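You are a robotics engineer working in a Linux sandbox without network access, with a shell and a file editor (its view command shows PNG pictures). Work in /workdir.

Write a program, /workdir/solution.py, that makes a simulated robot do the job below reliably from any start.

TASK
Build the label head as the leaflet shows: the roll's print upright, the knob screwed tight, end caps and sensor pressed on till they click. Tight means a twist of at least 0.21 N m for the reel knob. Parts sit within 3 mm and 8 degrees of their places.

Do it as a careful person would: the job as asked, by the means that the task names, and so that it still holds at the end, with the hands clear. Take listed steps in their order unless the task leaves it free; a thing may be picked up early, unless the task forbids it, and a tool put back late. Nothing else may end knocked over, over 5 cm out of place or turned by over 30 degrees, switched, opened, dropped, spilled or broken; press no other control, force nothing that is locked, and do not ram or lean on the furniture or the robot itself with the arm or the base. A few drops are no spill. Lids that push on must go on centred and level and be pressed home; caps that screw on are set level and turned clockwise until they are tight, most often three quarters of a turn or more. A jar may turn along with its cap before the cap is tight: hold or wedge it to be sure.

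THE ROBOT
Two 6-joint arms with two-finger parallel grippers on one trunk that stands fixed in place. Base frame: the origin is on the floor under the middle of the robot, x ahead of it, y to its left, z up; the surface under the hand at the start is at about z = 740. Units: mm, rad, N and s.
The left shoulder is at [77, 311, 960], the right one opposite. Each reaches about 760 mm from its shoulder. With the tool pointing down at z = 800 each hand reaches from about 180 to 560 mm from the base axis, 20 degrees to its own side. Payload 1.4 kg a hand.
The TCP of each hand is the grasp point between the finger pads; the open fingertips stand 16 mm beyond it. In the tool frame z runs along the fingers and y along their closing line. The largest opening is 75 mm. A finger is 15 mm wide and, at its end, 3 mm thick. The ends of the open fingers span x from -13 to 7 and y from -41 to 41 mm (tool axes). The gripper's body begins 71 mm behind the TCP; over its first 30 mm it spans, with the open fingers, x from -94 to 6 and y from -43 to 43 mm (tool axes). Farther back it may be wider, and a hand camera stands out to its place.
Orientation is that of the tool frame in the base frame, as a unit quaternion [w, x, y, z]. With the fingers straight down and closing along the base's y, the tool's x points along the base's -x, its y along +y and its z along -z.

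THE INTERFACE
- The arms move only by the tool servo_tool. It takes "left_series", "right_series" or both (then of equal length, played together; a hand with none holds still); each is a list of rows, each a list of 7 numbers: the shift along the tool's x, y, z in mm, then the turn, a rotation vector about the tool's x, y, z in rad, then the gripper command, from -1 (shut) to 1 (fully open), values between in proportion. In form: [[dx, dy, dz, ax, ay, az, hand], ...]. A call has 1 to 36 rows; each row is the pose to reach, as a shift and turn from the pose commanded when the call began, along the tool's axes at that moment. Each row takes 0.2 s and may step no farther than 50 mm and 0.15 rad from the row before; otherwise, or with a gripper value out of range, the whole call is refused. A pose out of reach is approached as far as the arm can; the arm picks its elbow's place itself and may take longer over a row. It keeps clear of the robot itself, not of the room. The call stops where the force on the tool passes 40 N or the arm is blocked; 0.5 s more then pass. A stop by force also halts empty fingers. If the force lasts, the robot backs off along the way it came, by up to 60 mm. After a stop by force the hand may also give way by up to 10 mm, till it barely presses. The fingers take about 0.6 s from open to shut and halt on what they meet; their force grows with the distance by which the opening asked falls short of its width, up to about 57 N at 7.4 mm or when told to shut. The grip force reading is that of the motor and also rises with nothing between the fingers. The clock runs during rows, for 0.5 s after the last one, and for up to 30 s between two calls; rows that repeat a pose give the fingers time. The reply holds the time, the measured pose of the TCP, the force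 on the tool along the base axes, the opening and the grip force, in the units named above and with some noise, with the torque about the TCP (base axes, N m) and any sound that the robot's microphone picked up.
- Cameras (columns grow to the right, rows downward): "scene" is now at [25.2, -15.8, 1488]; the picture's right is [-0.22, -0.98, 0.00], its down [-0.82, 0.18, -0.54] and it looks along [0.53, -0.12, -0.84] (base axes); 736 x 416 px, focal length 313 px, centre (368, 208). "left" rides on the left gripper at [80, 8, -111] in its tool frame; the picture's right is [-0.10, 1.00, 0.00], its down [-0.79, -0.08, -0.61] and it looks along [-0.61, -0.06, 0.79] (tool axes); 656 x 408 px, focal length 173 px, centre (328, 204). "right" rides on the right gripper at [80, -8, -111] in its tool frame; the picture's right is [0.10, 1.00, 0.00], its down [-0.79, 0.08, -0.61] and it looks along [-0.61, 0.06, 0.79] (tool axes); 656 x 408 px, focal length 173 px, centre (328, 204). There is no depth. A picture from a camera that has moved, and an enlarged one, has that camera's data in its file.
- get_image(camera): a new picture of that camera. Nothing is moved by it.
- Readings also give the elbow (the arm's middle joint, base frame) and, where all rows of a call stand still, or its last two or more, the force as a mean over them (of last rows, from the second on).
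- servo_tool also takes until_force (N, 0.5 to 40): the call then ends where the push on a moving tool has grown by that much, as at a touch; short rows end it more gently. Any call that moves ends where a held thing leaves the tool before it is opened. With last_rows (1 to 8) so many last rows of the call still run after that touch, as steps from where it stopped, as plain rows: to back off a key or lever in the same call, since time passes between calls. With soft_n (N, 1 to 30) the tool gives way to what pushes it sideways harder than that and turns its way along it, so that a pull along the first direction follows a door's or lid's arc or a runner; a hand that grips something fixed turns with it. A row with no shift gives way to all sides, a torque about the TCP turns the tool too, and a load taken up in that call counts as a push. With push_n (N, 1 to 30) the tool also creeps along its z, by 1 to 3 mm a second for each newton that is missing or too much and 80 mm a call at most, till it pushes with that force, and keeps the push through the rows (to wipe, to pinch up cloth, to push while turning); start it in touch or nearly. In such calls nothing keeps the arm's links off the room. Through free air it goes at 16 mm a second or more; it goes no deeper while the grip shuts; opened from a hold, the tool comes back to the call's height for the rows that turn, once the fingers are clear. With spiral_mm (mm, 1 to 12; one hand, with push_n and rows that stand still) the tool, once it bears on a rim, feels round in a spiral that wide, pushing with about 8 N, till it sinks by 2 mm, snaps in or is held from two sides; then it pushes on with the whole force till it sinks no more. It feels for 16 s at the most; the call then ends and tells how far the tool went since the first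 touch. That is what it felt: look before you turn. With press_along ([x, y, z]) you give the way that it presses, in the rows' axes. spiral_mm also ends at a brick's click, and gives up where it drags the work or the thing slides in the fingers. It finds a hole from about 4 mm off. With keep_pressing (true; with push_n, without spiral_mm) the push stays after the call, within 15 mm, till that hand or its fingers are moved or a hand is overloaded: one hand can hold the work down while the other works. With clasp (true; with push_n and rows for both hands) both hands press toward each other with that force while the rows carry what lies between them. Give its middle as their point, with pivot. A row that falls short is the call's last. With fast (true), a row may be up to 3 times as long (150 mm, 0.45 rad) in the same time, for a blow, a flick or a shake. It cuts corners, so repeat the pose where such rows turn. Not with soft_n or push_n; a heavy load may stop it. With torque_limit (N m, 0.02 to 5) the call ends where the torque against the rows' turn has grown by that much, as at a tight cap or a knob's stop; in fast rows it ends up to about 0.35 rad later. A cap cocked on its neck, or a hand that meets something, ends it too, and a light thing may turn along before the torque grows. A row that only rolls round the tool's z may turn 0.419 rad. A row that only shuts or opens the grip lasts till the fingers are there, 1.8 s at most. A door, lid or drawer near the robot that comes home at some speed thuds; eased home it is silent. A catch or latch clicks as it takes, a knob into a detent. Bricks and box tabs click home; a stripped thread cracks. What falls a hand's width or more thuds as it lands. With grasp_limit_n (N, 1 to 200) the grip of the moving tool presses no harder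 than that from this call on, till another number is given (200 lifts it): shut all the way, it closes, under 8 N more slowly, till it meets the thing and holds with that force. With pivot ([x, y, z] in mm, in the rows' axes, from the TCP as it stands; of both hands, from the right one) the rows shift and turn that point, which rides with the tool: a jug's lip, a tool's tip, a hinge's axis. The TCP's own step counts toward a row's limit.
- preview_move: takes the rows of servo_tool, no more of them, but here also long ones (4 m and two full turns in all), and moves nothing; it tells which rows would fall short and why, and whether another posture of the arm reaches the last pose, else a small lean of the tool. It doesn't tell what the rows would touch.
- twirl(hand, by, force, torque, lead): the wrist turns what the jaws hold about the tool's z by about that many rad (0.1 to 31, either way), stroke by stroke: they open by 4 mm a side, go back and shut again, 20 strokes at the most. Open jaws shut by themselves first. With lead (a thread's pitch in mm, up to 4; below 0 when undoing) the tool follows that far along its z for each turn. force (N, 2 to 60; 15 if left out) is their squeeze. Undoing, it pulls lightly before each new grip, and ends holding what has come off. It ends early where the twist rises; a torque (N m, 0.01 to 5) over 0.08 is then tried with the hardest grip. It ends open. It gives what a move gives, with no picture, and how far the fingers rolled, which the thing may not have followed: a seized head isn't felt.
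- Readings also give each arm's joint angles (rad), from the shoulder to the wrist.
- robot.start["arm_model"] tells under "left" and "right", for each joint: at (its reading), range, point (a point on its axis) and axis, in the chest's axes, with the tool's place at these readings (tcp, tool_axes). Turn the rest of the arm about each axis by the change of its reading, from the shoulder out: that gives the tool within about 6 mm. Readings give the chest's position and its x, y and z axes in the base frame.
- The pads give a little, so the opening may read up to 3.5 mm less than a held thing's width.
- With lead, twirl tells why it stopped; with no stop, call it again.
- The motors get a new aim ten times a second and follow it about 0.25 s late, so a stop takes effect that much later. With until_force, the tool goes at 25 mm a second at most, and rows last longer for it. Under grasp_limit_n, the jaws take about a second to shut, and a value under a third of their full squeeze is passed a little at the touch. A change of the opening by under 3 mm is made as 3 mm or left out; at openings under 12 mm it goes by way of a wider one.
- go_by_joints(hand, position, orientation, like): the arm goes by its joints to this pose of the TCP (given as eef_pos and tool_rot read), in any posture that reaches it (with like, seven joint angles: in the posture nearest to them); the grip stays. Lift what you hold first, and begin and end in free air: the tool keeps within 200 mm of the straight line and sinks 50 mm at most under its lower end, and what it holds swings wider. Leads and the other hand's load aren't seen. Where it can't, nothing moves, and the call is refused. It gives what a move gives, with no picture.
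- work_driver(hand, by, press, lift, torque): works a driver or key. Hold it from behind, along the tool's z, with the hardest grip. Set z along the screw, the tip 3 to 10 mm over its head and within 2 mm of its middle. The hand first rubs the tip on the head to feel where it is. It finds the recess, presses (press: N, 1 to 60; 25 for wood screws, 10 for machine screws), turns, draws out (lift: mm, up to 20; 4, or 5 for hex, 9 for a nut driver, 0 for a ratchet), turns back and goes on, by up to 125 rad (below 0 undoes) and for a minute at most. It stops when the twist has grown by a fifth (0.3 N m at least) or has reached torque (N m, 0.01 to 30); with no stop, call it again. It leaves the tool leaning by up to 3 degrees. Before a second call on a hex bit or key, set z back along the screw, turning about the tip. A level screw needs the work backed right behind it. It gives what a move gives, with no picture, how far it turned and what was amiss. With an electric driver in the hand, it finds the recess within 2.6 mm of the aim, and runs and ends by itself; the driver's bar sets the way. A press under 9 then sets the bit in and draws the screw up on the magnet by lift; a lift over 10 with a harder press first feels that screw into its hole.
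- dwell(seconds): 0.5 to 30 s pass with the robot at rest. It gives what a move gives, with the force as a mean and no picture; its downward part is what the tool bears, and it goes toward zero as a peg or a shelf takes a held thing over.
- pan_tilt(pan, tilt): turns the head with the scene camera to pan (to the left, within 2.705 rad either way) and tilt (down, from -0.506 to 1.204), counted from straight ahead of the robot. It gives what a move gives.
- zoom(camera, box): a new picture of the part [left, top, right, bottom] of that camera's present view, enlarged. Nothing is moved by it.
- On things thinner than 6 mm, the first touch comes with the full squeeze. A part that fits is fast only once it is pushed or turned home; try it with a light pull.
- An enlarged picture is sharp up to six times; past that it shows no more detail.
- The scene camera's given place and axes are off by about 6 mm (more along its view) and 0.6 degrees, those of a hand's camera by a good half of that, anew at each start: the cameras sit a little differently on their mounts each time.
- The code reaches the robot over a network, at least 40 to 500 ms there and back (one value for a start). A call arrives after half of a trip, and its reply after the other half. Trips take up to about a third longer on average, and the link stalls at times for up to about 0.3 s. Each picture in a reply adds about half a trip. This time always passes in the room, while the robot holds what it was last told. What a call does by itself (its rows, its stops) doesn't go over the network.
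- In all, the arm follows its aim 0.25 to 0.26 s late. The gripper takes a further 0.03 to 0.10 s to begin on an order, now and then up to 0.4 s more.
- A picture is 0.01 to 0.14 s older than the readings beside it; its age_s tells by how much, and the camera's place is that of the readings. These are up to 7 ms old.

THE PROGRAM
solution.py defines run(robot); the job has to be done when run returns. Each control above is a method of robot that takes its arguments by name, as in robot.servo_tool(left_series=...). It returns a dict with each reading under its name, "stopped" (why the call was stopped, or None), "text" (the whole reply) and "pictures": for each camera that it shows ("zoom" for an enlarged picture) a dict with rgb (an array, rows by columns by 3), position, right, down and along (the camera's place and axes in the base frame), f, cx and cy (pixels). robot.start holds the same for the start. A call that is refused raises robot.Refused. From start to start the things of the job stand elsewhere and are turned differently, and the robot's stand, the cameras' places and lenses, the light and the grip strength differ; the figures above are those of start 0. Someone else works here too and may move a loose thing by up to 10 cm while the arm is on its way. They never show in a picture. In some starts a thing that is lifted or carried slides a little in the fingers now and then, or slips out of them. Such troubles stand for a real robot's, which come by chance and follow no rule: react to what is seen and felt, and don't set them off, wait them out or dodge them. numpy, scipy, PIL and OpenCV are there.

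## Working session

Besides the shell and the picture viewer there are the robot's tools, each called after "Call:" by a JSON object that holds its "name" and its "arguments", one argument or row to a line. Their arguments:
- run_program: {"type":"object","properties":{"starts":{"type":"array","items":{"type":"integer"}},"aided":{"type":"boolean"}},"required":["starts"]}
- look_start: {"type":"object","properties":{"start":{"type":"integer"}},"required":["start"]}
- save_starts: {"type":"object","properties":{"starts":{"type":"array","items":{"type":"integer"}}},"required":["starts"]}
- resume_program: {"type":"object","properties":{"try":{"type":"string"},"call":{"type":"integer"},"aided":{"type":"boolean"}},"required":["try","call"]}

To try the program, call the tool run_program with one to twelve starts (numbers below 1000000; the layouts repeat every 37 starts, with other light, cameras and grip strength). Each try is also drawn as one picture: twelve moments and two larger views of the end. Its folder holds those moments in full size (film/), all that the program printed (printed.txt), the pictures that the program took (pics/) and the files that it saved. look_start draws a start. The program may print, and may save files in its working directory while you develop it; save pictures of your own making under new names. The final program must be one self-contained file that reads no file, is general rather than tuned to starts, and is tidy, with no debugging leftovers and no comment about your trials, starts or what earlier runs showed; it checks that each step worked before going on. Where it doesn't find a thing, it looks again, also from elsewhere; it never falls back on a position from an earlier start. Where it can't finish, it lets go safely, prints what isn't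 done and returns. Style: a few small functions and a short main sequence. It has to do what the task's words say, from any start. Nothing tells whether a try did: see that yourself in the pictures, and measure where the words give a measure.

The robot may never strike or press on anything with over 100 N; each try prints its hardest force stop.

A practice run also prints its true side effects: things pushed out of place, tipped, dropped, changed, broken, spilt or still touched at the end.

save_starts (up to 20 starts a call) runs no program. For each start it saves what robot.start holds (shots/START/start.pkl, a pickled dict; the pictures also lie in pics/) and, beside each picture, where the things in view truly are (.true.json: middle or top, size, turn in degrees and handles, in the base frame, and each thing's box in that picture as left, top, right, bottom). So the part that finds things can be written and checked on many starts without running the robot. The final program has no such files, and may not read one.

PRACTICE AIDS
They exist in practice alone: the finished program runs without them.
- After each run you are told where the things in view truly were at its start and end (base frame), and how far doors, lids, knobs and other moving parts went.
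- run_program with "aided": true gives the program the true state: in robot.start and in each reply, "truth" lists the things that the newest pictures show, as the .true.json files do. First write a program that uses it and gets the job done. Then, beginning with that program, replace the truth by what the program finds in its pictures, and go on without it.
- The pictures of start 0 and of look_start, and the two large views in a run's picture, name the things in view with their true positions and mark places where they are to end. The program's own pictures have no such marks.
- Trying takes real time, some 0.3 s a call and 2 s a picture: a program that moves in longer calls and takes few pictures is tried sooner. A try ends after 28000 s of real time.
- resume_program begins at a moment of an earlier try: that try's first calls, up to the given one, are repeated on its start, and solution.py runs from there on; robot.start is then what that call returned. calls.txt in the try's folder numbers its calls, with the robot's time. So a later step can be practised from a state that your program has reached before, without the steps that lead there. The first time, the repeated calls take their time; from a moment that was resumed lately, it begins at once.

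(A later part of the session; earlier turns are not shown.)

```bash
cd /workdir; cat src/20_vision.py src/30_arm.py
```

```text
# ---------------------------------------------------------------- fitting shapes to pictures

class View:
    """A picture and its camera; `camera` is the camera's pose in the frame that things are fitted in."""

    def __init__(self, picture):
        self.rgb, self.f = picture["rgb"], picture["f"]
        self.centre = np.array([picture["cx"], picture["cy"]]) - 0.5
        self.camera = pose(picture["position"])
        self.camera[:3, :3] = Rotation.from_matrix(
            np.array([picture["right"], picture["down"], picture["along"]]).T).as_matrix()
        self.size = np.array(self.rgb.shape[1::-1])
        self.smooth = cv2.GaussianBlur(np.sqrt(self.rgb.astype(np.float32) * 255), (0, 0), 1.0)
        self.blinds = []

    def project(self, points):
        local = (points - self.camera[:3, 3]) @ self.camera[:3, :3]
        return local[..., :2] / np.maximum(local[..., 2:], 1) * self.f + self.centre

    def on_plane(self, pixels, z):
        rays = np.c_[(np.atleast_2d(pixels) - self.centre) / self.f, np.ones(len(np.atleast_2d(pixels)))]
        rays = rays @ self.camera[:3, :3].T
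        return self.camera[:3, 3] + rays * (z - self.camera[2, 3]) / np.minimum(rays[:, 2:], -1e-3)

    def inside(self, pixels, rim=3):
        return ((pixels > rim) & (pixels < self.size - 1 - rim)).all(axis=-1)

    @cached_property
    def edge_distance(self):
        """For each of eight directions, the distance to the nearest edge that runs across it."""
        dx, dy = (cv2.Sobel(self.smooth, cv2.CV_32F, *order) for order in ((1, 0), (0, 1)))
        strongest = np.hypot(dx, dy).argmax(axis=2)[..., None]
        dx, dy = (np.take_along_axis(d, strongest, 2)[..., 0] for d in (dx, dy))
        floor = max(6.0, 2.0 * np.median(np.hypot(dx, dy)))
        edges = cv2.Canny((8 * dx).astype(np.int16), (8 * dy).astype(np.int16), 8 * floor, 16 * floor, L2gradient=True)
        sector = np.arctan2(dy, dx) / np.pi * 8
        return np.array([cv2.distanceTransform(np.uint8((edges == 0) | (abs((sector - k + 4) % 8 - 4) > 1)),
                                               cv2.DIST_L2, 3) for k in range(8)])

    def visible_edges(self, shape, T, count):
        """Points on those edges of the shape at T that are in sight, and the edges' normals in the picture."""
        eye = self.camera[:3, 3]
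        points, along = shape.edges(apply(inv(T), eye), (6 * shape.radius + shape.height) * 2 / count)
        world = apply(T, points)
        pixels = self.project(world)
        runs = self.project(world + 0.1 * along @ T[:3, :3].T) - pixels
        seen = self.inside(pixels) & ~hidden(world, eye, self.blinds) & (norm(runs, axis=1) > 1e-6)
        runs = runs[seen] / norm(runs[seen], axis=1, keepdims=True)
        return points[seen], np.c_[-runs[:, 1], runs[:, 0]]

    def edge_offsets(self, pixels, normals, reach):
        """How far along each normal the likeliest edge lies, and how clear it is (0 to 1)."""
        steps = np.arange(-2 * reach - 1.5, 2 * reach + 1.6, 0.5)
        grid = (pixels[:, None] + normals[:, None] * steps[:, None]).astype(np.float32)
        profile = cv2.remap(self.smooth, grid, None, cv2.INTER_CUBIC, borderMode=cv2.BORDER_REPLICATE)
        slope = norm(profile[:, 2:] - profile[:, :-2], axis=2)
        before, here, after, steps = slope[:, :-2], slope[:, 1:-1], slope[:, 2:], steps[2:-2]
        clear = here ** 2 / (here ** 2 + 3.0 ** 2) * ((here >= before) & (here > after))
        best = np.arange(len(pixels)), (clear * here ** 0.3 * np.exp(-0.5 * (steps / reach) ** 2)).argmax(axis=1)
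        bend = np.minimum(before[best] - 2 * here[best] + after[best], -1e-6)
        return steps[best[1]] + np.clip(0.25 * (before[best] - after[best]) / bend, -0.5, 0.5), clear[best]


def moved(points, pivot, changes):
    """The points under each of the changes [turn about the pivot, shift]."""
    turns = Rotation.from_rotvec(changes[:, :3]).as_matrix()
    return (points - pivot) @ turns.transpose(0, 2, 1) + pivot + changes[:, None, 3:]


def change_pose(change, pivot):
    return pose(pivot + change[3:], change[:3]) @ pose(-pivot)


def doubt(turn, shift, axes=np.eye(3)):
    """The spread of a pose: degrees about and mm along the given axes."""
    return np.kron(np.eye(2), axes[:3, :3]) * np.r_[np.radians(np.ones(3) * turn), np.ones(3) * shift]


def search(view, shape, T, spread, pivot, rounds=5, tries=400):
    """A rough change of pose, in units of the spread, that lays the shape's edges on the picture's, and how well."""
    points, normals = view.visible_edges(shape, T, 130)
    if len(points) < 12:
        return np.zeros(6), 0.0
    points = apply(T, points)
    sector = np.round(np.arctan2(normals[:, 1], normals[:, 0]) / np.pi * 8).astype(int) % 8
    dice = np.random.default_rng(0)
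    guesses = dice.normal(size=(3 * tries, 6)) * 1.2
    for left in range(rounds, 0, -1):
        pixels = view.project(moved(points, pivot, guesses @ spread.T))
        slack = np.clip(0.3 * np.median(norm(pixels[:40] - pixels[0], axis=2)), 2.5, 2.5 * left)
        column, row = np.clip(np.round(pixels), 0, view.size - 1).astype(int).transpose(2, 0, 1)
        match = np.maximum(0, 1 - view.edge_distance[sector, row, column] / slack).mean(axis=1)
        best = guesses[np.argsort(0.004 * (guesses ** 2).sum(axis=1) - match)[:14]]
        scatter = dice.normal(size=(tries, 6)) * 0.35 * guesses.std(axis=0) * dice.random((tries, 1))
        guesses = np.r_[best, best[dice.integers(0, len(best), tries)] + scatter]
    return best[0], match.max()


def fit(views, shape, guess, spread, pivot=None, rough=True):
    """The pose of the shape that best explains the views, and the share of its edges that they bear out."""
    pivot = apply(guess, shape.middle) if pivot is None else pivot
    u = search(views[0], shape, guess, spread, pivot)[0] if rough else np.zeros(6)
    for reach in (4, 3, 2, 1.5, 1.5, 1):
        T = change_pose(spread @ u, pivot) @ guess
        rows, misses, weights = [np.eye(6)], [-u], [np.ones(6)]
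        for view in views:
            points, normals = view.visible_edges(shape, T, 400)
            if len(points) < 12:
                continue
            pixels = view.project(moved(apply(guess, points), pivot, (u + 0.01 * np.eye(7, 6, -1)) @ spread.T))
            offsets, clear = view.edge_offsets(pixels[0], normals, reach)
            rows.append(((pixels[1:] - pixels[0]) * normals).sum(axis=2).T / 0.01)
            misses.append(offsets)
            weights.append(0.25 * clear)
        if len(rows) == 1:
            return guess, 0.0
        rows, misses, weights = (np.concatenate(a) for a in (rows, misses, weights))
        step = np.zeros(6)
        for _ in range(4):
            trust = weights / (1 + ((misses - rows @ step) / (0.5 * reach)) ** 2)
            trust[:6] = 1
            step = np.linalg.solve((rows.T * trust) @ rows, (rows.T * trust) @ misses)
        u = u + step
    borne = (weights > 0.1) & (abs(misses - rows @ step) < 1.2)
    return change_pose(spread @ u, pivot) @ guess, borne[6:].mean()


# ---------------------------------------------------------------- the arms

DOWN = pose(turn=(0, np.pi, 0))
LINKS = [(0, 0, 0), (20, 0, 0), (0, 0, 264), (245, 0, 60), (0, 0, -74), (0, 0, 0)]
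HINGES = np.eye(3)[[2, 1, 1, 1, 0, 2]]
FLANGE = pose((-44, 0, -166.3)) @ DOWN
UPPER_ARM, FOREARM, STRAIGHT = 264.0, np.hypot(245, 60), -np.arctan2(245, 60)
LOWEST = np.array([-2.5, -1.53, STRAIGHT, -3.1, -1.53, -2.05])
HIGHEST = np.array([2.5, 2.05, 1.48, -0.035, 1.53, 2.05])
STIFFNESS = np.array([80.0, 80, 80, 10, 10, 10])  # N m a rad
OPEN = 75.0


def chain(base, joints):
    frames = [pose(base)]
    for link, hinge, angle in zip(LINKS, HINGES, joints):
        frames.append(frames[-1] @ pose(link, hinge * angle))
    return frames[1:]


def forward(base, joints):
    return chain(base, joints)[-1] @ FLANGE


def inverse(base, tools):
    """The joint angles for any number of tool poses; the elbow's is under its limit where they are too far."""
    wrist = tools @ inv(FLANGE)
    x, y, z = np.moveaxis(wrist[..., :3, 3] - base, -1, 0)
    yaw = np.arctan2(y, x)
    ahead = np.cos(yaw)[..., None] * wrist[..., 0, :3] + np.sin(yaw)[..., None] * wrist[..., 1, :3]
    aside = np.cos(yaw)[..., None] * wrist[..., 1, :3] - np.sin(yaw)[..., None] * wrist[..., 0, :3]
    pitch = np.arctan2(ahead[..., 2], wrist[..., 2, 2])
    out, up = np.hypot(x, y) + 74 * np.sin(pitch) - 20, z + 74 * np.cos(pitch)
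    cosine = (out ** 2 + up ** 2 - UPPER_ARM ** 2 - FOREARM ** 2) / (2 * UPPER_ARM * FOREARM)
    bend = np.arccos(np.clip(cosine, -1, 1)) - np.maximum(cosine - 1, 0)
    shoulder = np.arctan2(out, up) - np.arctan2(FOREARM * np.sin(bend), UPPER_ARM + FOREARM * np.cos(bend))
    return np.stack([yaw, shoulder, bend + STRAIGHT, pitch - shoulder - bend - STRAIGHT,
                     -np.arcsin(np.clip(aside[..., 2], -1, 1)), np.arctan2(aside[..., 0], aside[..., 1])], axis=-1)


@lru_cache(None)
def hand_pieces(gap):
    """The corners of the convex pieces of a hand, in its tool frame: the two blades first."""
    def slab(side, *rows):
        return np.array([(x, side * (gap / 2 + y), z) for z, back, front, thick in rows
                         for x in (back, front) for y in (0, thick)])
    blades = [slab(side, (16, -5, 7, 3), (-18, -38, 7, 10)) for side in (1, -1)]
    roots = [slab(side, (-18, -38, 7, 10), (-42, -72, 7, 24), (-60, -94, 7, 27)) for side in (1, -1)]
    camera = np.array([(x, y, z) for x, z in ((102, -124), (80, -104), (60, -125), (85, -145)) for y in (-28, 28)])
    return blades + roots + [grid((-94, 7), (-45, 45), (-101, -60)), grid((-80, -10), (-34, 34), (-215, -101)),
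                             grid((-10, 80), (-14, 14), (-134, -116)), camera]


@lru_cache(None)
def hand_solids(gap):
    return [hull(piece) for piece in hand_pieces(gap)]


class Arm:
    """One arm. Poses going in and out are true ones: the errors of its readings are calibrated away."""

    def __init__(self, robot, name):
        self.robot, self.name, self.side = robot, name, 1 if name == "left" else -1
        self.base = np.array([60.0, 300.0 * self.side, 960.0])
        self.errors = np.zeros(15)  # six joints' zeros, the shift of the base, the camera's turn and shift
        self.opening, self.clicked = OPEN, False
        self.load = self.grip = self.span = None  # the held part, the tool's pose in its frame, and its width
        self.note(robot.start)
        self.aim = self.reading  # the reading at which the present command would leave it in free air
        self.lens = View(robot.start["pictures"][name])
        self.mount = inv(self.reading) @ self.lens.camera

    def note(self, reply):
        w, *xyz = reply[self.name + "_tool_rot"]
        self.reading = pose(reply[self.name + "_eef_pos"], Rotation.from_quat([*xyz, w]).as_rotvec())
        self.gap = reply[self.name + "_finger_gap"]
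        self.clicked |= any(sound in (reply.get("heard") or "") for sound in ("snap", "click"))
        if reply.get("heard"): print("    HEARD", reply["heard"])  #DBG
        self.force, self.torque = np.array(reply[self.name + "_contact_force"]), np.array(reply[self.name + "_torque"])
        return reply

    def true_tool(self, reading, errors):
        joints = inverse(self.base, reading)
        return forward(self.base + errors[6:9], joints + errors[:6]) @ inv(forward(self.base, joints)) @ reading

    def true_camera(self, reading, errors):
        return self.true_tool(reading, errors) @ self.mount @ pose(errors[12:], errors[9:12])

    @property
    def tool(self):
        return self.true_tool(self.reading, self.errors)

    @property
    def held(self):
        return self.tool @ inv(self.grip)

    def joints(self, tools):
        return inverse(self.base + self.errors[6:9], tools)

    def slack(self, tools):
        """How far each joint stays from its limits, in rad."""
        joints = self.joints(tools) - self.errors[:6]
        return np.minimum(joints - LOWEST, HIGHEST - joints)

    def as_read(self, tool):
        reading = tool
        for _ in range(3):
            reading = reading @ inv(self.true_tool(reading, self.errors)) @ tool
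        return reading

    def pressing(self, tool, force, at, twist=0.0):
        """The pose to aim at for the soft joints to press down at a point, and to twist about it, from a held pose."""
        base, joints = self.base + self.errors[6:9], self.joints(tool)
        torques = [T[:3, :3] @ hinge @ (np.cross(at - T[:3, 3], -UP * force) / 1000 + UP * twist)
                   for T, hinge in zip(chain(base, joints), HINGES)]
        return forward(base, np.clip(joints + torques / STIFFNESS, LOWEST + self.errors[:6], HIGHEST + self.errors[:6]))

    def follow(self, path, rest=0, touching=False, **options):
        """Runs through the poses. Unless it is touching something, where it then rests corrects its later aims."""
        aims = [self.aim]
        for goal in path:
            aims += steps_to(aims[-1], self.as_read(goal), 48, 0.145)
        aims = aims[1:] + aims[-1:] * rest
        for first in range(0, len(aims), 36):
            steps = [inv(self.aim) @ T for T in aims[first:first + 36]]
            rows = [[*T[:3, 3].tolist(), *rotvec(T).tolist(), self.opening / OPEN * 2 - 1] for T in steps]
            reply = self.note(self.robot.servo_tool(**{self.name + "_series": rows}, **options))
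            self.aim = self.aim @ steps[-1]
            if reply["stopped"] or "out of reach" in reply["text"]:
                print("    STOPPED", reply["stopped"], reply["text"][-300:].replace("\n", " | "))  #DBG
                self.aim = self.reading
                break
        if self.load and self.opening == 0 and self.gap < self.span - 5:
            self.load = None
            raise Trouble("it slipped out of the fingers")
        if not touching:
            self.aim = between(self.aim, self.reading, 0.5 if norm((self.aim - self.reading)[:3, 3]) < 8 else 1)
        return reply

    def move(self, goal, step=20.0, rest=0, **options):
        """Goes straight to a pose."""
        return self.follow(steps_to(self.true_tool(self.aim, self.errors), goal, step, 0.1), rest, **options)

    def set_opening(self, opening, **options):
        self.opening = min(opening, OPEN)
        return self.follow([], 3, True, **options)

    def look(self, around=None, radius=None):
        """A picture of the hand's camera; enlarged if a place is given."""
        self.lens.camera = self.true_camera(self.reading, self.errors)
        view = take(self.robot, self.name, self.lens, around, radius)
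        self.reading = view.camera @ inv(self.mount)
        view.camera = self.true_camera(self.reading, self.errors)
        view.blinds = placed(hand_solids(round(self.gap))[:6], self.tool)
        return view


class Head:
    """The scene camera."""

    def __init__(self, robot):
        self.robot, self.lens, self.error = robot, None, np.eye(4)

    def look(self, around=None, radius=None):
        view = take(self.robot, "scene", self.lens, around, radius)
        view.camera = view.camera @ self.error
        if around is None:
            self.lens = view
        return view


def take(robot, camera, lens, around, radius):
    """A picture of all that a camera shows, or an enlarged one of a place; `lens` is an earlier whole view."""
    if around is None:
        return View(robot.get_image(camera=camera)["pictures"][camera])
    depth = max(apply(inv(lens.camera), around)[2], 40)
    half = np.clip(radius * lens.f / depth, lens.size[1] / 12, lens.size[1] / 2) * lens.size / lens.size[1]
    middle = np.clip(lens.project(around), half, lens.size - half)
    box = np.round(np.r_[middle - half, middle + half]).astype(int).tolist()
    return View(robot.zoom(camera=camera, box=box)["pictures"]["zoom"])
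```

```bash
cd /workdir; cat src/35_finding.py src/40_bench.py src/50_planning.py
```

```text
# ---------------------------------------------------------------- finding things on the table

ON_TABLE = doubt((0.01, 0.01, 8), (5, 5, 0.3))
MAP_STEP, MAP_CORNER, MAP_SIZE = 4.0, np.array([100.0, -800.0]), (200, 400)
MAP = grid(*[MAP_CORNER[k] + MAP_STEP * np.arange(MAP_SIZE[k]) for k in (0, 1)], [TABLE])


def table_colour(view):
    pixels = view.project(grid(np.arange(250, 700, 10), np.arange(-450, 450, 10), [TABLE]))
    column, row = np.round(pixels[view.inside(pixels)]).astype(int).T
    samples = np.log(view.rgb[row, column] + 8.0)
    return np.median(samples[samples[:, 1] - samples[:, 0] > 0.15], axis=0)


def colour_mask(view, table, colour):
    red, green, blue = np.moveaxis(np.log(cv2.GaussianBlur(view.rgb, (0, 0), 0.6) + 8.0) - table, -1, 0)
    return np.uint8(np.logical_and.reduce([(low < value) & (value < high) for value, (low, high)
                                           in zip((red - green, blue - green, green), colour)]))


def from_above(view, mask, height=0.0):
    pixels = view.project(MAP + UP * height).reshape(*MAP_SIZE, 2).astype(np.float32)
    return cv2.remap(mask, pixels, None, cv2.INTER_NEAREST)


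def silhouette(view, points, margin=0):
    mask = np.zeros(view.rgb.shape[:2], np.uint8)
    cv2.fillConvexPoly(mask, cv2.convexHull(np.round(view.project(points)).astype(np.int32)), 1)
    return cv2.dilate(mask, np.ones((2 * margin + 1,) * 2, np.uint8))


def blobs(view, mask, least, most):
    """The middles of the mask's patches that cover between so many square mm, the largest first."""
    _, _, stats, middles = cv2.connectedComponentsWithStats(mask)
    depth = apply(inv(view.camera), view.on_plane(middles, TABLE + 20))[:, 2]
    area = stats[:, cv2.CC_STAT_AREA] * (depth / view.f) ** 2
    return [middles[k] for k in np.argsort(-area) if k and least < area[k] < most]


def rough_plate(view, table):
    """The pose, up to a half turn, of the pale patch that has the plate's outline."""
    pale = from_above(view, colour_mask(view, table, PALE), DECK).astype(np.float32)
    offsets = grid(*[np.arange(-46, 47) * MAP_STEP] * 2, [0])
    best = []
    for yaw in range(0, 180, 4):
        beyond = (abs(apply(spin(-yaw), offsets)[:, :2]) - (139, 74)).max(axis=1).reshape(93, 93)
        within, rim = beyond < 0, (beyond > 3) & (beyond < 20)
        score = cv2.filter2D(pale, -1, np.float32(within / within.sum() - rim / rim.sum()))
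        best.append((score.max(), yaw, score.argmax()))
    _, yaw, cell = max(best)
    return spin(yaw, MAP[cell])


def largest_patch(mask):
    outline = max(cv2.findContours(mask, cv2.RETR_EXTERNAL, cv2.CHAIN_APPROX_NONE)[0], key=cv2.contourArea)
    return cv2.drawContours(0 * mask, [outline], 0, 1, -1)


def table_top(view, table):
    """The table's top in the picture, with all that stands on it."""
    bare = largest_patch(cv2.morphologyEx(colour_mask(view, table, BARE), cv2.MORPH_OPEN, np.ones((7, 7))))
    return cv2.erode(cv2.fillConvexPoly(0 * bare, cv2.convexHull(cv2.findNonZero(bare)), 1), np.ones((5, 5)))


def find_leaflet(view, table, plate):
    """The pose of the leaflet's face."""
    paper = colour_mask(view, table, WHITE) & table_top(view, table) & ~silhouette(view, apply(plate, PLATE.vertices), 1)
    patch = largest_patch(cv2.morphologyEx(paper, cv2.MORPH_CLOSE, np.ones((3, 3))))
    for operation in (cv2.MORPH_CLOSE, cv2.MORPH_OPEN):
        patch = cv2.morphologyEx(patch, operation, np.ones((15, 15)))
    columns = np.flatnonzero(patch.any(axis=0))
    foot = view.on_plane(np.c_[columns, len(patch) - 0.5 - patch[::-1, columns].argmax(axis=0)], TABLE)
    slope, x, *_ = theilslopes(foot[:, 0], foot[:, 1])
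    foot = foot[abs(foot[:, 0] - x - slope * foot[:, 1]) < 15]
    rough = spin(-bearing((1, slope)), (foot[0] + foot[-1]) / 2) @ pose(turn=(0, np.radians(25), 0))
    return fit([view], LEAFLET, rough, doubt((0.3, 1, 3), (8, 12, 1)), rough[:3, 3])[0]


def resting(part, turn):
    """The part turned so, with its middle over the origin and its lowest point at z = 0."""
    at = turn @ pose(-part.shape.middle)
    return shifted(at, -UP * apply(at, part.shape.vertices)[:, 2].min())


def upright(part, step=15):
    return [spin(yaw) for yaw in range(0, max(part.period, 1), step)]


def lying(part, step=15):
    on_side = pose(turn=(0, np.pi / 2, 0)) @ spin(90)
    return [resting(part, spin(yaw) @ on_side) for yaw in range(0, 360, step)] if part.floor == 0 else []


def inverted(part):
    return [resting(part, rest @ DOWN) for rest in upright(part)] if part.has_top else []


def stands(at):
    return at[2, 2] > 0.9


def read_print(view, mask, part, at):
    """The roll's pose, turned over if its yellow band is not the upper one."""
    shares = []
    for z in (5, 35):
        ring = Prism(29.3, z).outline(z, 3)[0]
        ring = ring[~hidden(ring, apply(inv(at), view.camera[:3, 3]), part.shape.solids)]
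        column, row = np.clip(np.round(view.project(apply(at, ring))), 0, view.size - 1).astype(int).T
        shares.append(mask[row, column].sum() / max(len(ring), 1))
    return at if shares[1] >= shares[0] else at @ pose(UP * part.shape.height) @ DOWN


def identify(view, part, mask, place):
    """The pose of the part that best explains a patch of its colour, and how well it does; standing is likelier."""
    trials, results = [], []
    for rest in upright(part) + lying(part) + inverted(part):
        top = apply(rest, part.shape.vertices)[:, 2].max()
        height = top if part.colour is PALE else part.floor or 0.7 * top
        guess = shifted(rest, view.on_plane(view.project(place), TABLE + height)[0] - UP * height)
        change, match = search(view, part.shape, guess, ON_TABLE, apply(guess, part.shape.middle), 3, 60)
        trials.append((match + 0.2 * stands(rest), change_pose(ON_TABLE @ change, apply(guess, part.shape.middle)) @ guess))
    for _, guess in sorted(trials, key=lambda trial: -trial[0])[:6]:
        at, borne = fit([view], part.shape, guess, ON_TABLE / 2)
        corners = apply(at, part.shape.vertices)
        top = silhouette(view, corners[corners[:, 2] > corners[:, 2].max() - 4])
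        results.append((borne * min(1.0, (mask & top).sum() / (0.3 * top.sum() + 1)) - 0.1 * (not stands(at)), at))
    borne, at = max(results, key=lambda result: result[0])
    return borne, read_print(view, mask, part, at) if part.colour is YELLOW else at


# ---------------------------------------------------------------- what is known of the bench

SHELF = np.r_[grid((100, 130, 160), np.arange(-415, 416, 20), (860, 893)),
              grid((70, 115), (-345, -320, -300, -280, -255, 255, 280, 300, 320, 345), (920, 950, 980, 1010))]


class Bench:
    def __init__(self, robot):
        self.robot, self.parts = robot, kit()
        self.head, self.arms = Head(robot), [Arm(robot, "left"), Arm(robot, "right")]
        self.plate = self.leaflet = None  # their poses
        self.free = None  # for each cell of the map, how far the bare table reaches round it

    def obstacles(self, without=None):
        clouds = [SHELF] + [apply(p.at, p.shape.cloud) for p in self.parts if p.at is not None and p is not without]
        if self.plate is not None:
            clouds += [apply(self.plate, np.r_[PLATE.cloud, PLATE_FACE]), apply(self.leaflet, LEAFLET_FACE)]
        return np.concatenate(clouds)

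    def missing(self):
        return [p for p in self.parts if p.at is None]

    def mounted_solids(self, plate):
        return [s for p in self.parts if p.done for s in placed(p.shape.solids, plate @ inv(self.plate) @ p.at)]

    def move_plate(self, seen):
        plate = spin(bearing(seen[:, 0]), (*seen[:2, 3], TABLE))
        for part in self.parts:
            if part.done:
                part.at = plate @ inv(self.plate) @ part.at
        self.plate = plate

    def fit_plate(self, view, guess):
        view.blinds = self.mounted_solids(guess)
        seen, _ = fit([view], PLATE, guess, doubt((0.6, 0.6, 2), 6))
        view.blinds = self.mounted_solids(seen)
        return fit([view], PLATE, seen, doubt(1, 10), rough=False)

    def find_plate(self):
        """Finds the plate and the leaflet, and levels the scene camera by the plate."""
        for pan in (0.0, 0.15, -0.15):
            self.robot.pan_tilt(pan=pan, tilt=1.0)
            whole = self.head.look()
            rough = rough_plate(whole, table_colour(whole))
            for guesses in ([] if self.plate is None else [[self.plate]]) + [[rough, rough @ spin(180)]]:
                view = self.head.look(guesses[0][:3, 3] + 30 * UP, 150)
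                seen, borne = max((self.fit_plate(view, guess) for guess in guesses), key=lambda result: result[1])
                print("  find plate", seen[:3, 3].round(1), round(borne, 2))  #DBG
                if borne > 0.65:
                    self.move_plate(seen)
                    levelling = inv(view.camera) @ self.plate @ inv(seen) @ view.camera
                    self.head.error, whole.camera = self.head.error @ levelling, whole.camera @ levelling
                    self.leaflet = find_leaflet(whole, table_colour(whole), self.plate)
                    return whole
        raise Trouble("the plate is not to be seen")

    def sight_leaflet(self):
        """An enlarged view of the leaflet's foot, before which pale parts are hard to make out."""
        view = self.head.look(self.leaflet[:3, 3], 140)
        self.leaflet, _ = fit([view], LEAFLET, self.leaflet, doubt((0.2, 0.5, 1), (3, 3, 0.5)), self.leaflet[:3, 3], rough=False)
        return view

    def uncovered(self, view):
        """Where the view shows neither the leaflet nor the plate with its parts."""
        covers = [apply(self.leaflet, grid([0], (-220, 220), (0, 310))), apply(self.plate, grid((-141, 141), (-76, 76), (4, DECK)))]
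        covers += [p.corners for p in self.parts if p.done]
        return 1 - np.bitwise_or.reduce([silhouette(view, cover, 1) for cover in covers])

    def take_stock(self, whole):
        """Maps the bare table, and forgets the place of each loose part that has left it."""
        table = table_colour(whole)
        bare = from_above(whole, colour_mask(whole, table, BARE) & table_top(whole, table))
        self.free = cv2.distanceTransform(cv2.medianBlur(bare, 3), cv2.DIST_L2, 3) * MAP_STEP
        in_sight = self.uncovered(whole)
        for part in self.parts:
            if part.at is not None and not part.done:
                patch = silhouette(whole, part.corners) & in_sight
                if (colour_mask(whole, table, part.colour) & patch).sum() < 0.06 * patch.sum() - 1:
                    part.at = None

    def seek(self, eye, whole):
        """Looks for the parts whose place is not known, in a whole view of the head or a hand."""
        table, close_ups = table_colour(whole), {}
        in_sight = self.uncovered(whole) & table_top(whole, table)
        for part in sorted(self.missing(), key=lambda p: -p.shape.radius):
            best, size = 0.5, part.shape.radius * max(part.shape.radius, part.shape.height)
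            known = [silhouette(whole, p.corners) for p in self.parts if p.at is not None]
            for spot in blobs(whole, colour_mask(whole, table, part.colour) & in_sight, 0.5 * part.shape.radius ** 2, 6 * size):
                place, (column, row) = whole.on_plane(spot, TABLE + 20)[0], np.round(spot).astype(int)
                if best > 0.78 or any(k[row, column] for k in known) or min(norm(place - a.base) for a in self.arms) > 850:
                    continue
                key = next((key for key in close_ups if norm(spot - key) < 5), tuple(spot))
                view = close_ups[key] = close_ups.get(key) or eye.look(place, 75)
                borne, at = identify(view, part, colour_mask(view, table, part.colour) & self.uncovered(view), place)
                print("  seek", part.name, place.round(), round(borne, 2), at[:3, 3].round(), round(at[2, 2], 1))  #DBG
                if borne > best:
                    best, part.at = borne, at


# ---------------------------------------------------------------- choosing grips and paths

TILTS = np.r_[-180:48:6, 48:66:3, 66:180:6]
PAD = np.array([1.0, 0.0, 11.0])  # the point between the pads that is set on a part's axis
LEAST_SLACK, AMPLE_SLACK = (0.1, 0.1, 0.16, 0.04, 0.1, 0.08), (0.3, 0.3, 0.6, 0.2, 0.4, 0.6)
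RISE = 50.0
REGRIP = 14.0  # what one more carry costs, on the scale of a grip's awkwardness


def tilted(degrees):
    return pose(turn=(0, -np.radians(degrees), 0)) @ DOWN @ pose(-PAD)


def over_table(tools, gap=30):
    """Whether the hand stays over the table; all but its blades keep some distance."""
    return np.all([(tools[..., 2, :3] @ piece.T).min(axis=-1) + tools[..., 2, 3] > TABLE + (-1 if k < 2 else 2.5)
                   for k, piece in enumerate(hand_pieces(gap))], axis=0)


def clearance(tool, gap, cloud, load=()):
    local = apply(inv(tool), cloud[norm(cloud - apply(tool, (0, 0, -90)), axis=1) < 190])
    return min(-depth_in(planes, local).max() for planes in [*hand_solids(gap), *load]) if len(local) else 100.0


@lru_cache(None)
def grips(part):
    """The tool's poses in the part's frame; those of one column are alike by the part's symmetry."""
    top, period, columns = part.shape.height, part.period or 15, []
    for tilt in TILTS:
        lowest = max(part.hold, part.floor + 1.4 - apply(tilted(tilt), hand_pieces(0)[0])[:, 2].min())
        for height in np.arange(lowest, top - 2, 7) if abs(tilt) <= 66 else [top / 2]:
            columns += [spin(turn, UP * height) @ tilted(tilt) for turn in range(0, period, 90 if period == 180 else 15)]
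        if period == 180:
            columns.append(pose(part.shape.middle, (np.pi / 2, 0, 0)) @ tilted(tilt))
    return np.array([spin(turn) @ np.array(columns) for turn in range(0, 360, period)])


def opening_for(part, grip):
    return round(min(OPEN, part.width(grip) + 16))


def posture_costs(arm, part, at, rise):
    """How awkward each grip is for the arm, with the part at a pose from which it is lifted; infinite if impossible."""
    tools, costs = at @ grips(part), np.full(grips(part).shape[:2], np.inf)
    level = (abs(tools[..., 2, 1]) < 0.12) & (tools[..., 2, 2] < -0.4) & over_table(tools)
    tools, heights = tools[level], grips(part)[level][:, 2] @ np.r_[PAD, 1]
    slack = np.minimum(arm.slack(tools), arm.slack(shifted(tools, UP * rise)))
    awkward = (np.arccos(np.clip(-tools[:, 2, 2], -1, 1)) / 0.28) ** 2 + ((heights - part.hold) / 8) ** 2
    awkward += ((np.maximum(0, AMPLE_SLACK - slack) / 0.25) ** 2).sum(axis=1)
    costs[level] = np.where((slack > LEAST_SLACK).all(axis=1), awkward, np.inf)
    return costs


def best_grips(part, at, costs, cloud, rise):
    """For each column of grips the least cost, with that for tight quarters added, and the row that has it."""
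    best, rows = np.full(costs.shape[1], np.inf), np.zeros(costs.shape[1], int)
    cloud = cloud[norm(cloud[:, :2] - at[:2, 3], axis=1) < 240]
    for cost, row, column in sorted(zip(costs[costs < np.inf], *np.nonzero(costs < np.inf))):
        if cost < best[column] - 0.5:
            tool, gap = at @ grips(part)[row, column], opening_for(part, grips(part)[row, column])
            room = min(clearance(shifted(tool, UP * lift), gap, cloud) for lift in (0, rise))
            cost += (max(0, 18 - room) / 5) ** 2
            if room > 3 and cost < best[column]:
                best[column], rows[column] = cost, row
    return best, rows


def table_grips(arm, part, at, cloud):
    return best_grips(part, at, posture_costs(arm, part, at, RISE), cloud, RISE)


def approach_height(part):
    """How far over its seat a part has to be to pass over its pin."""
    return (93 if part.seat[:2] == SPINDLE else part.entry) - part.seat[2] + 8


def seat_grips(arm, part, seat, cloud):
    costs = posture_costs(arm, part, seat, approach_height(part))
    costs[grips(part)[..., 2, 0] > 0.6] = np.inf
    costs += 20 * (grips(part)[..., 2, 0] > 0.22)  # from above, the camera sees little of the pin
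    if part.pitch:
        costs += 60 / np.maximum(np.isfinite(costs).sum(axis=0) - 2, 1e-3)
    best, rows = best_grips(part, seat, costs, cloud[norm(cloud[:, :2] - seat[:2, 3], axis=1) > 40], approach_height(part))
    return 2 * best, rows


def free_places(bench, part):
    """Bare places on the table near the middle and near where each arm works best."""
    room = bench.free.ravel()
    cloud = bench.obstacles(part)[::5]
    places = []
    for best in ((300, 0), (400, 0), (430, 230), (430, -230), (400, 400), (400, -400)):
        score = norm(MAP[:, :2] - best, axis=1) - 3 * np.minimum(room, 90)
        for cell in np.argsort(np.where(room > part.shape.radius + 25, score, np.inf))[:4000:20]:
            if room[cell] > part.shape.radius + 25 and norm(cloud - MAP[cell], axis=1).min() > part.shape.radius + 35:
                places.append(MAP[cell])
                break
    return places


def plan(bench, part):
    """The next carry toward the part's seat, if there is a way: the arm, the grip, the goal, and whether that is the seat."""
    cloud, places = bench.obstacles(part), [part.at, bench.plate @ pose(part.seat)]
    options = [[grips_at(arm, part, at, cloud) for arm in bench.arms] for grips_at, at in zip((table_grips, seat_grips), places)]
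    if np.array(options)[:, :, 0].sum(axis=0).min() > REGRIP:
        rests = upright(part, 30) + ([] if stands(part.at) else lying(part, 30))
        places += [shifted(rest, place) for place in free_places(bench, part) for rest in rests]
        options += [[table_grips(arm, part, at, cloud) for arm in bench.arms] for at in places[2:]]
    costs, rows = np.moveaxis(np.array(options), 2, 0)
    carry = np.array([(costs + start).min(axis=(1, 2)) for start in costs]) + REGRIP
    to_seat = np.where(np.arange(len(places)) == 1, 0, np.inf)
    for _ in range(4):
        to_seat = np.minimum(to_seat, (carry + to_seat).min(axis=1))
    then = 1 + np.argmin((carry[0] + to_seat)[1:])
    if carry[0, then] + to_seat[then] == np.inf:
        return None
    side, column = np.unravel_index(np.argmin(costs[0] + costs[then]), costs[0].shape)
    take, put = grips(part)[rows[[0, then], side, column].astype(int), column]
    print("  plan", part.name, bench.arms[side].name, "tilt", round(np.degrees(np.arcsin(-(part.at @ take)[2, 0]))), round(np.degrees(np.arcsin(-(places[then] @ put)[2, 0]))), "h", round(apply(take, PAD)[2]), "cost", round(carry[0, then] - REGRIP, 1), round(to_seat[then], 1), "from", part.at[:3, 3].round(), "to", places[then][:3, 3].round())  #DBG
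    return bench.arms[side], take, places[then] @ put @ inv(take), then == 1


def refuge(bench, arm):
    """A pose on the table in which the arm can set down what it holds."""
    part, cloud, options = arm.load, bench.obstacles(), []
    rests = [spin(yaw) for yaw in range(0, 360, 15)] + [rest @ spin(half) for rest in lying(part) for half in (0, 180)]
    for at in [shifted(rest, place) for place in free_places(bench, part) for rest in rests]:
        tool, gap = at @ arm.grip, round(arm.span + 14)
        slack = min(arm.slack(tool).min(), arm.slack(shifted(tool, UP * RISE)).min())
        if slack > 0.05 and over_table(shifted(tool, UP * 3), gap) and clearance(tool, gap, cloud) > 8:
            options.append((min(slack, 0.4) - tool[2, 2] + stands(at), at))
    if not options:
        raise Trouble(f"there is no place to set the {part.name} down")
    return max(options, key=lambda option: option[0])[1]


def lowest_point(arm, tool):
    points = np.concatenate(hand_pieces(round(arm.gap)))
    if arm.load:
        points = np.r_[points, apply(inv(arm.grip), arm.load.shape.vertices)]
    return apply(tool, points)[:, 2].min()


def raised(arm, tool, level):
    """Poses like the tool's with all of the hand over a level; where need be leaning out or nearer the shoulder."""
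    out = (tool[:3, 3] - arm.base) * (1, 1, 0)
    out /= norm(out)
    for shift, lean in sorted(grid((0, -25, -50, -90, 30, 70), (0, 6, 12, 20, 30)), key=lambda a: abs(a[0]) + 2.5 * a[1]):
        T = change_pose(np.r_[np.cross(out, UP) * np.radians(lean), out * shift], tool[:3, 3]) @ tool
        T = shifted(T, UP * max(level - lowest_point(arm, T), 0))
        if (arm.slack(T) > (0, 0, 0.1, 0.02, 0, 0)).all():
            yield T


def sweep(arm, stops):
    """Tool poses, a row apart, that pass the stops by way of the joints and start and end gently."""
    joints = arm.joints(np.array(stops))
    dense = np.concatenate([np.linspace(a, b, 24, endpoint=False) for a, b in zip(joints, joints[1:])] + [joints[-1:]])
    tools = [forward(arm.base + arm.errors[6:9], q) for q in dense]
    time = np.cumsum([0] + [max(norm(b[:3, 3] - a[:3, 3]) / 36, norm(rotvec(inv(a) @ b)) / 0.11, 1e-6)
                            for a, b in zip(tools, tools[1:])])
    pace = np.minimum(1, 0.4 * np.minimum(*[np.arange(1, int(time[-1]) + 4)[::way] for way in (1, -1)]))
    moments = np.cumsum(pace) / pace.sum() * time[-1]
    rows = np.array([np.interp(moments, time, column) for column in dense.T]).T
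    return [forward(arm.base + arm.errors[6:9], q) for q in rows]


def travel(bench, arm, goal, rest=0):
    """Brings the hand to a pose by the lowest path that clears all that is known."""
    cloud, gap = bench.obstacles(arm.load), round(arm.gap if arm.load else max(arm.gap, arm.opening))
    load = placed(arm.load.shape.solids, inv(arm.grip)) if arm.load else ()
    ends = [arm.tool, goal]
    room = [min(20, clearance(T, gap, cloud, load)) - 2 for T in ends]

    def tightness(T):
        need = min(18, *[r + 0.25 * norm(T[:3, 3] - end[:3, 3]) for r, end in zip(room, ends)])
        return need - clearance(T, gap, cloud, load)

    options = []
    for level in (800, 825, 855, 885, 930):
        vias = [next((T for T in raised(arm, end, level) if tightness(T) < 0), end) for end in ends]
        path = sweep(arm, [ends[0], *vias, goal])
        options.append((max(tightness(T) for T in path), level, path))
        if options[-1][0] < 0:
            break
    worst, level, path = min(options, key=lambda option: option[:2])
    if worst > 10:
        raise Trouble("no clear path")
    reply = arm.follow(path, rest)
    if reply["stopped"] or norm(arm.tool[:3, 3] - goal[:3, 3]) > 20:
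        print(reply["stopped"], reply["text"][-400:])  #DBG
        raise Trouble(f"the {arm.name} hand did not get there")


def park(bench, arm):
    goal = spin(75 * arm.side, (120, 520 * arm.side, 950)) @ DOWN
    if norm(arm.tool[:3, 3] - goal[:3, 3]) > 40:
        travel(bench, arm, goal)
```

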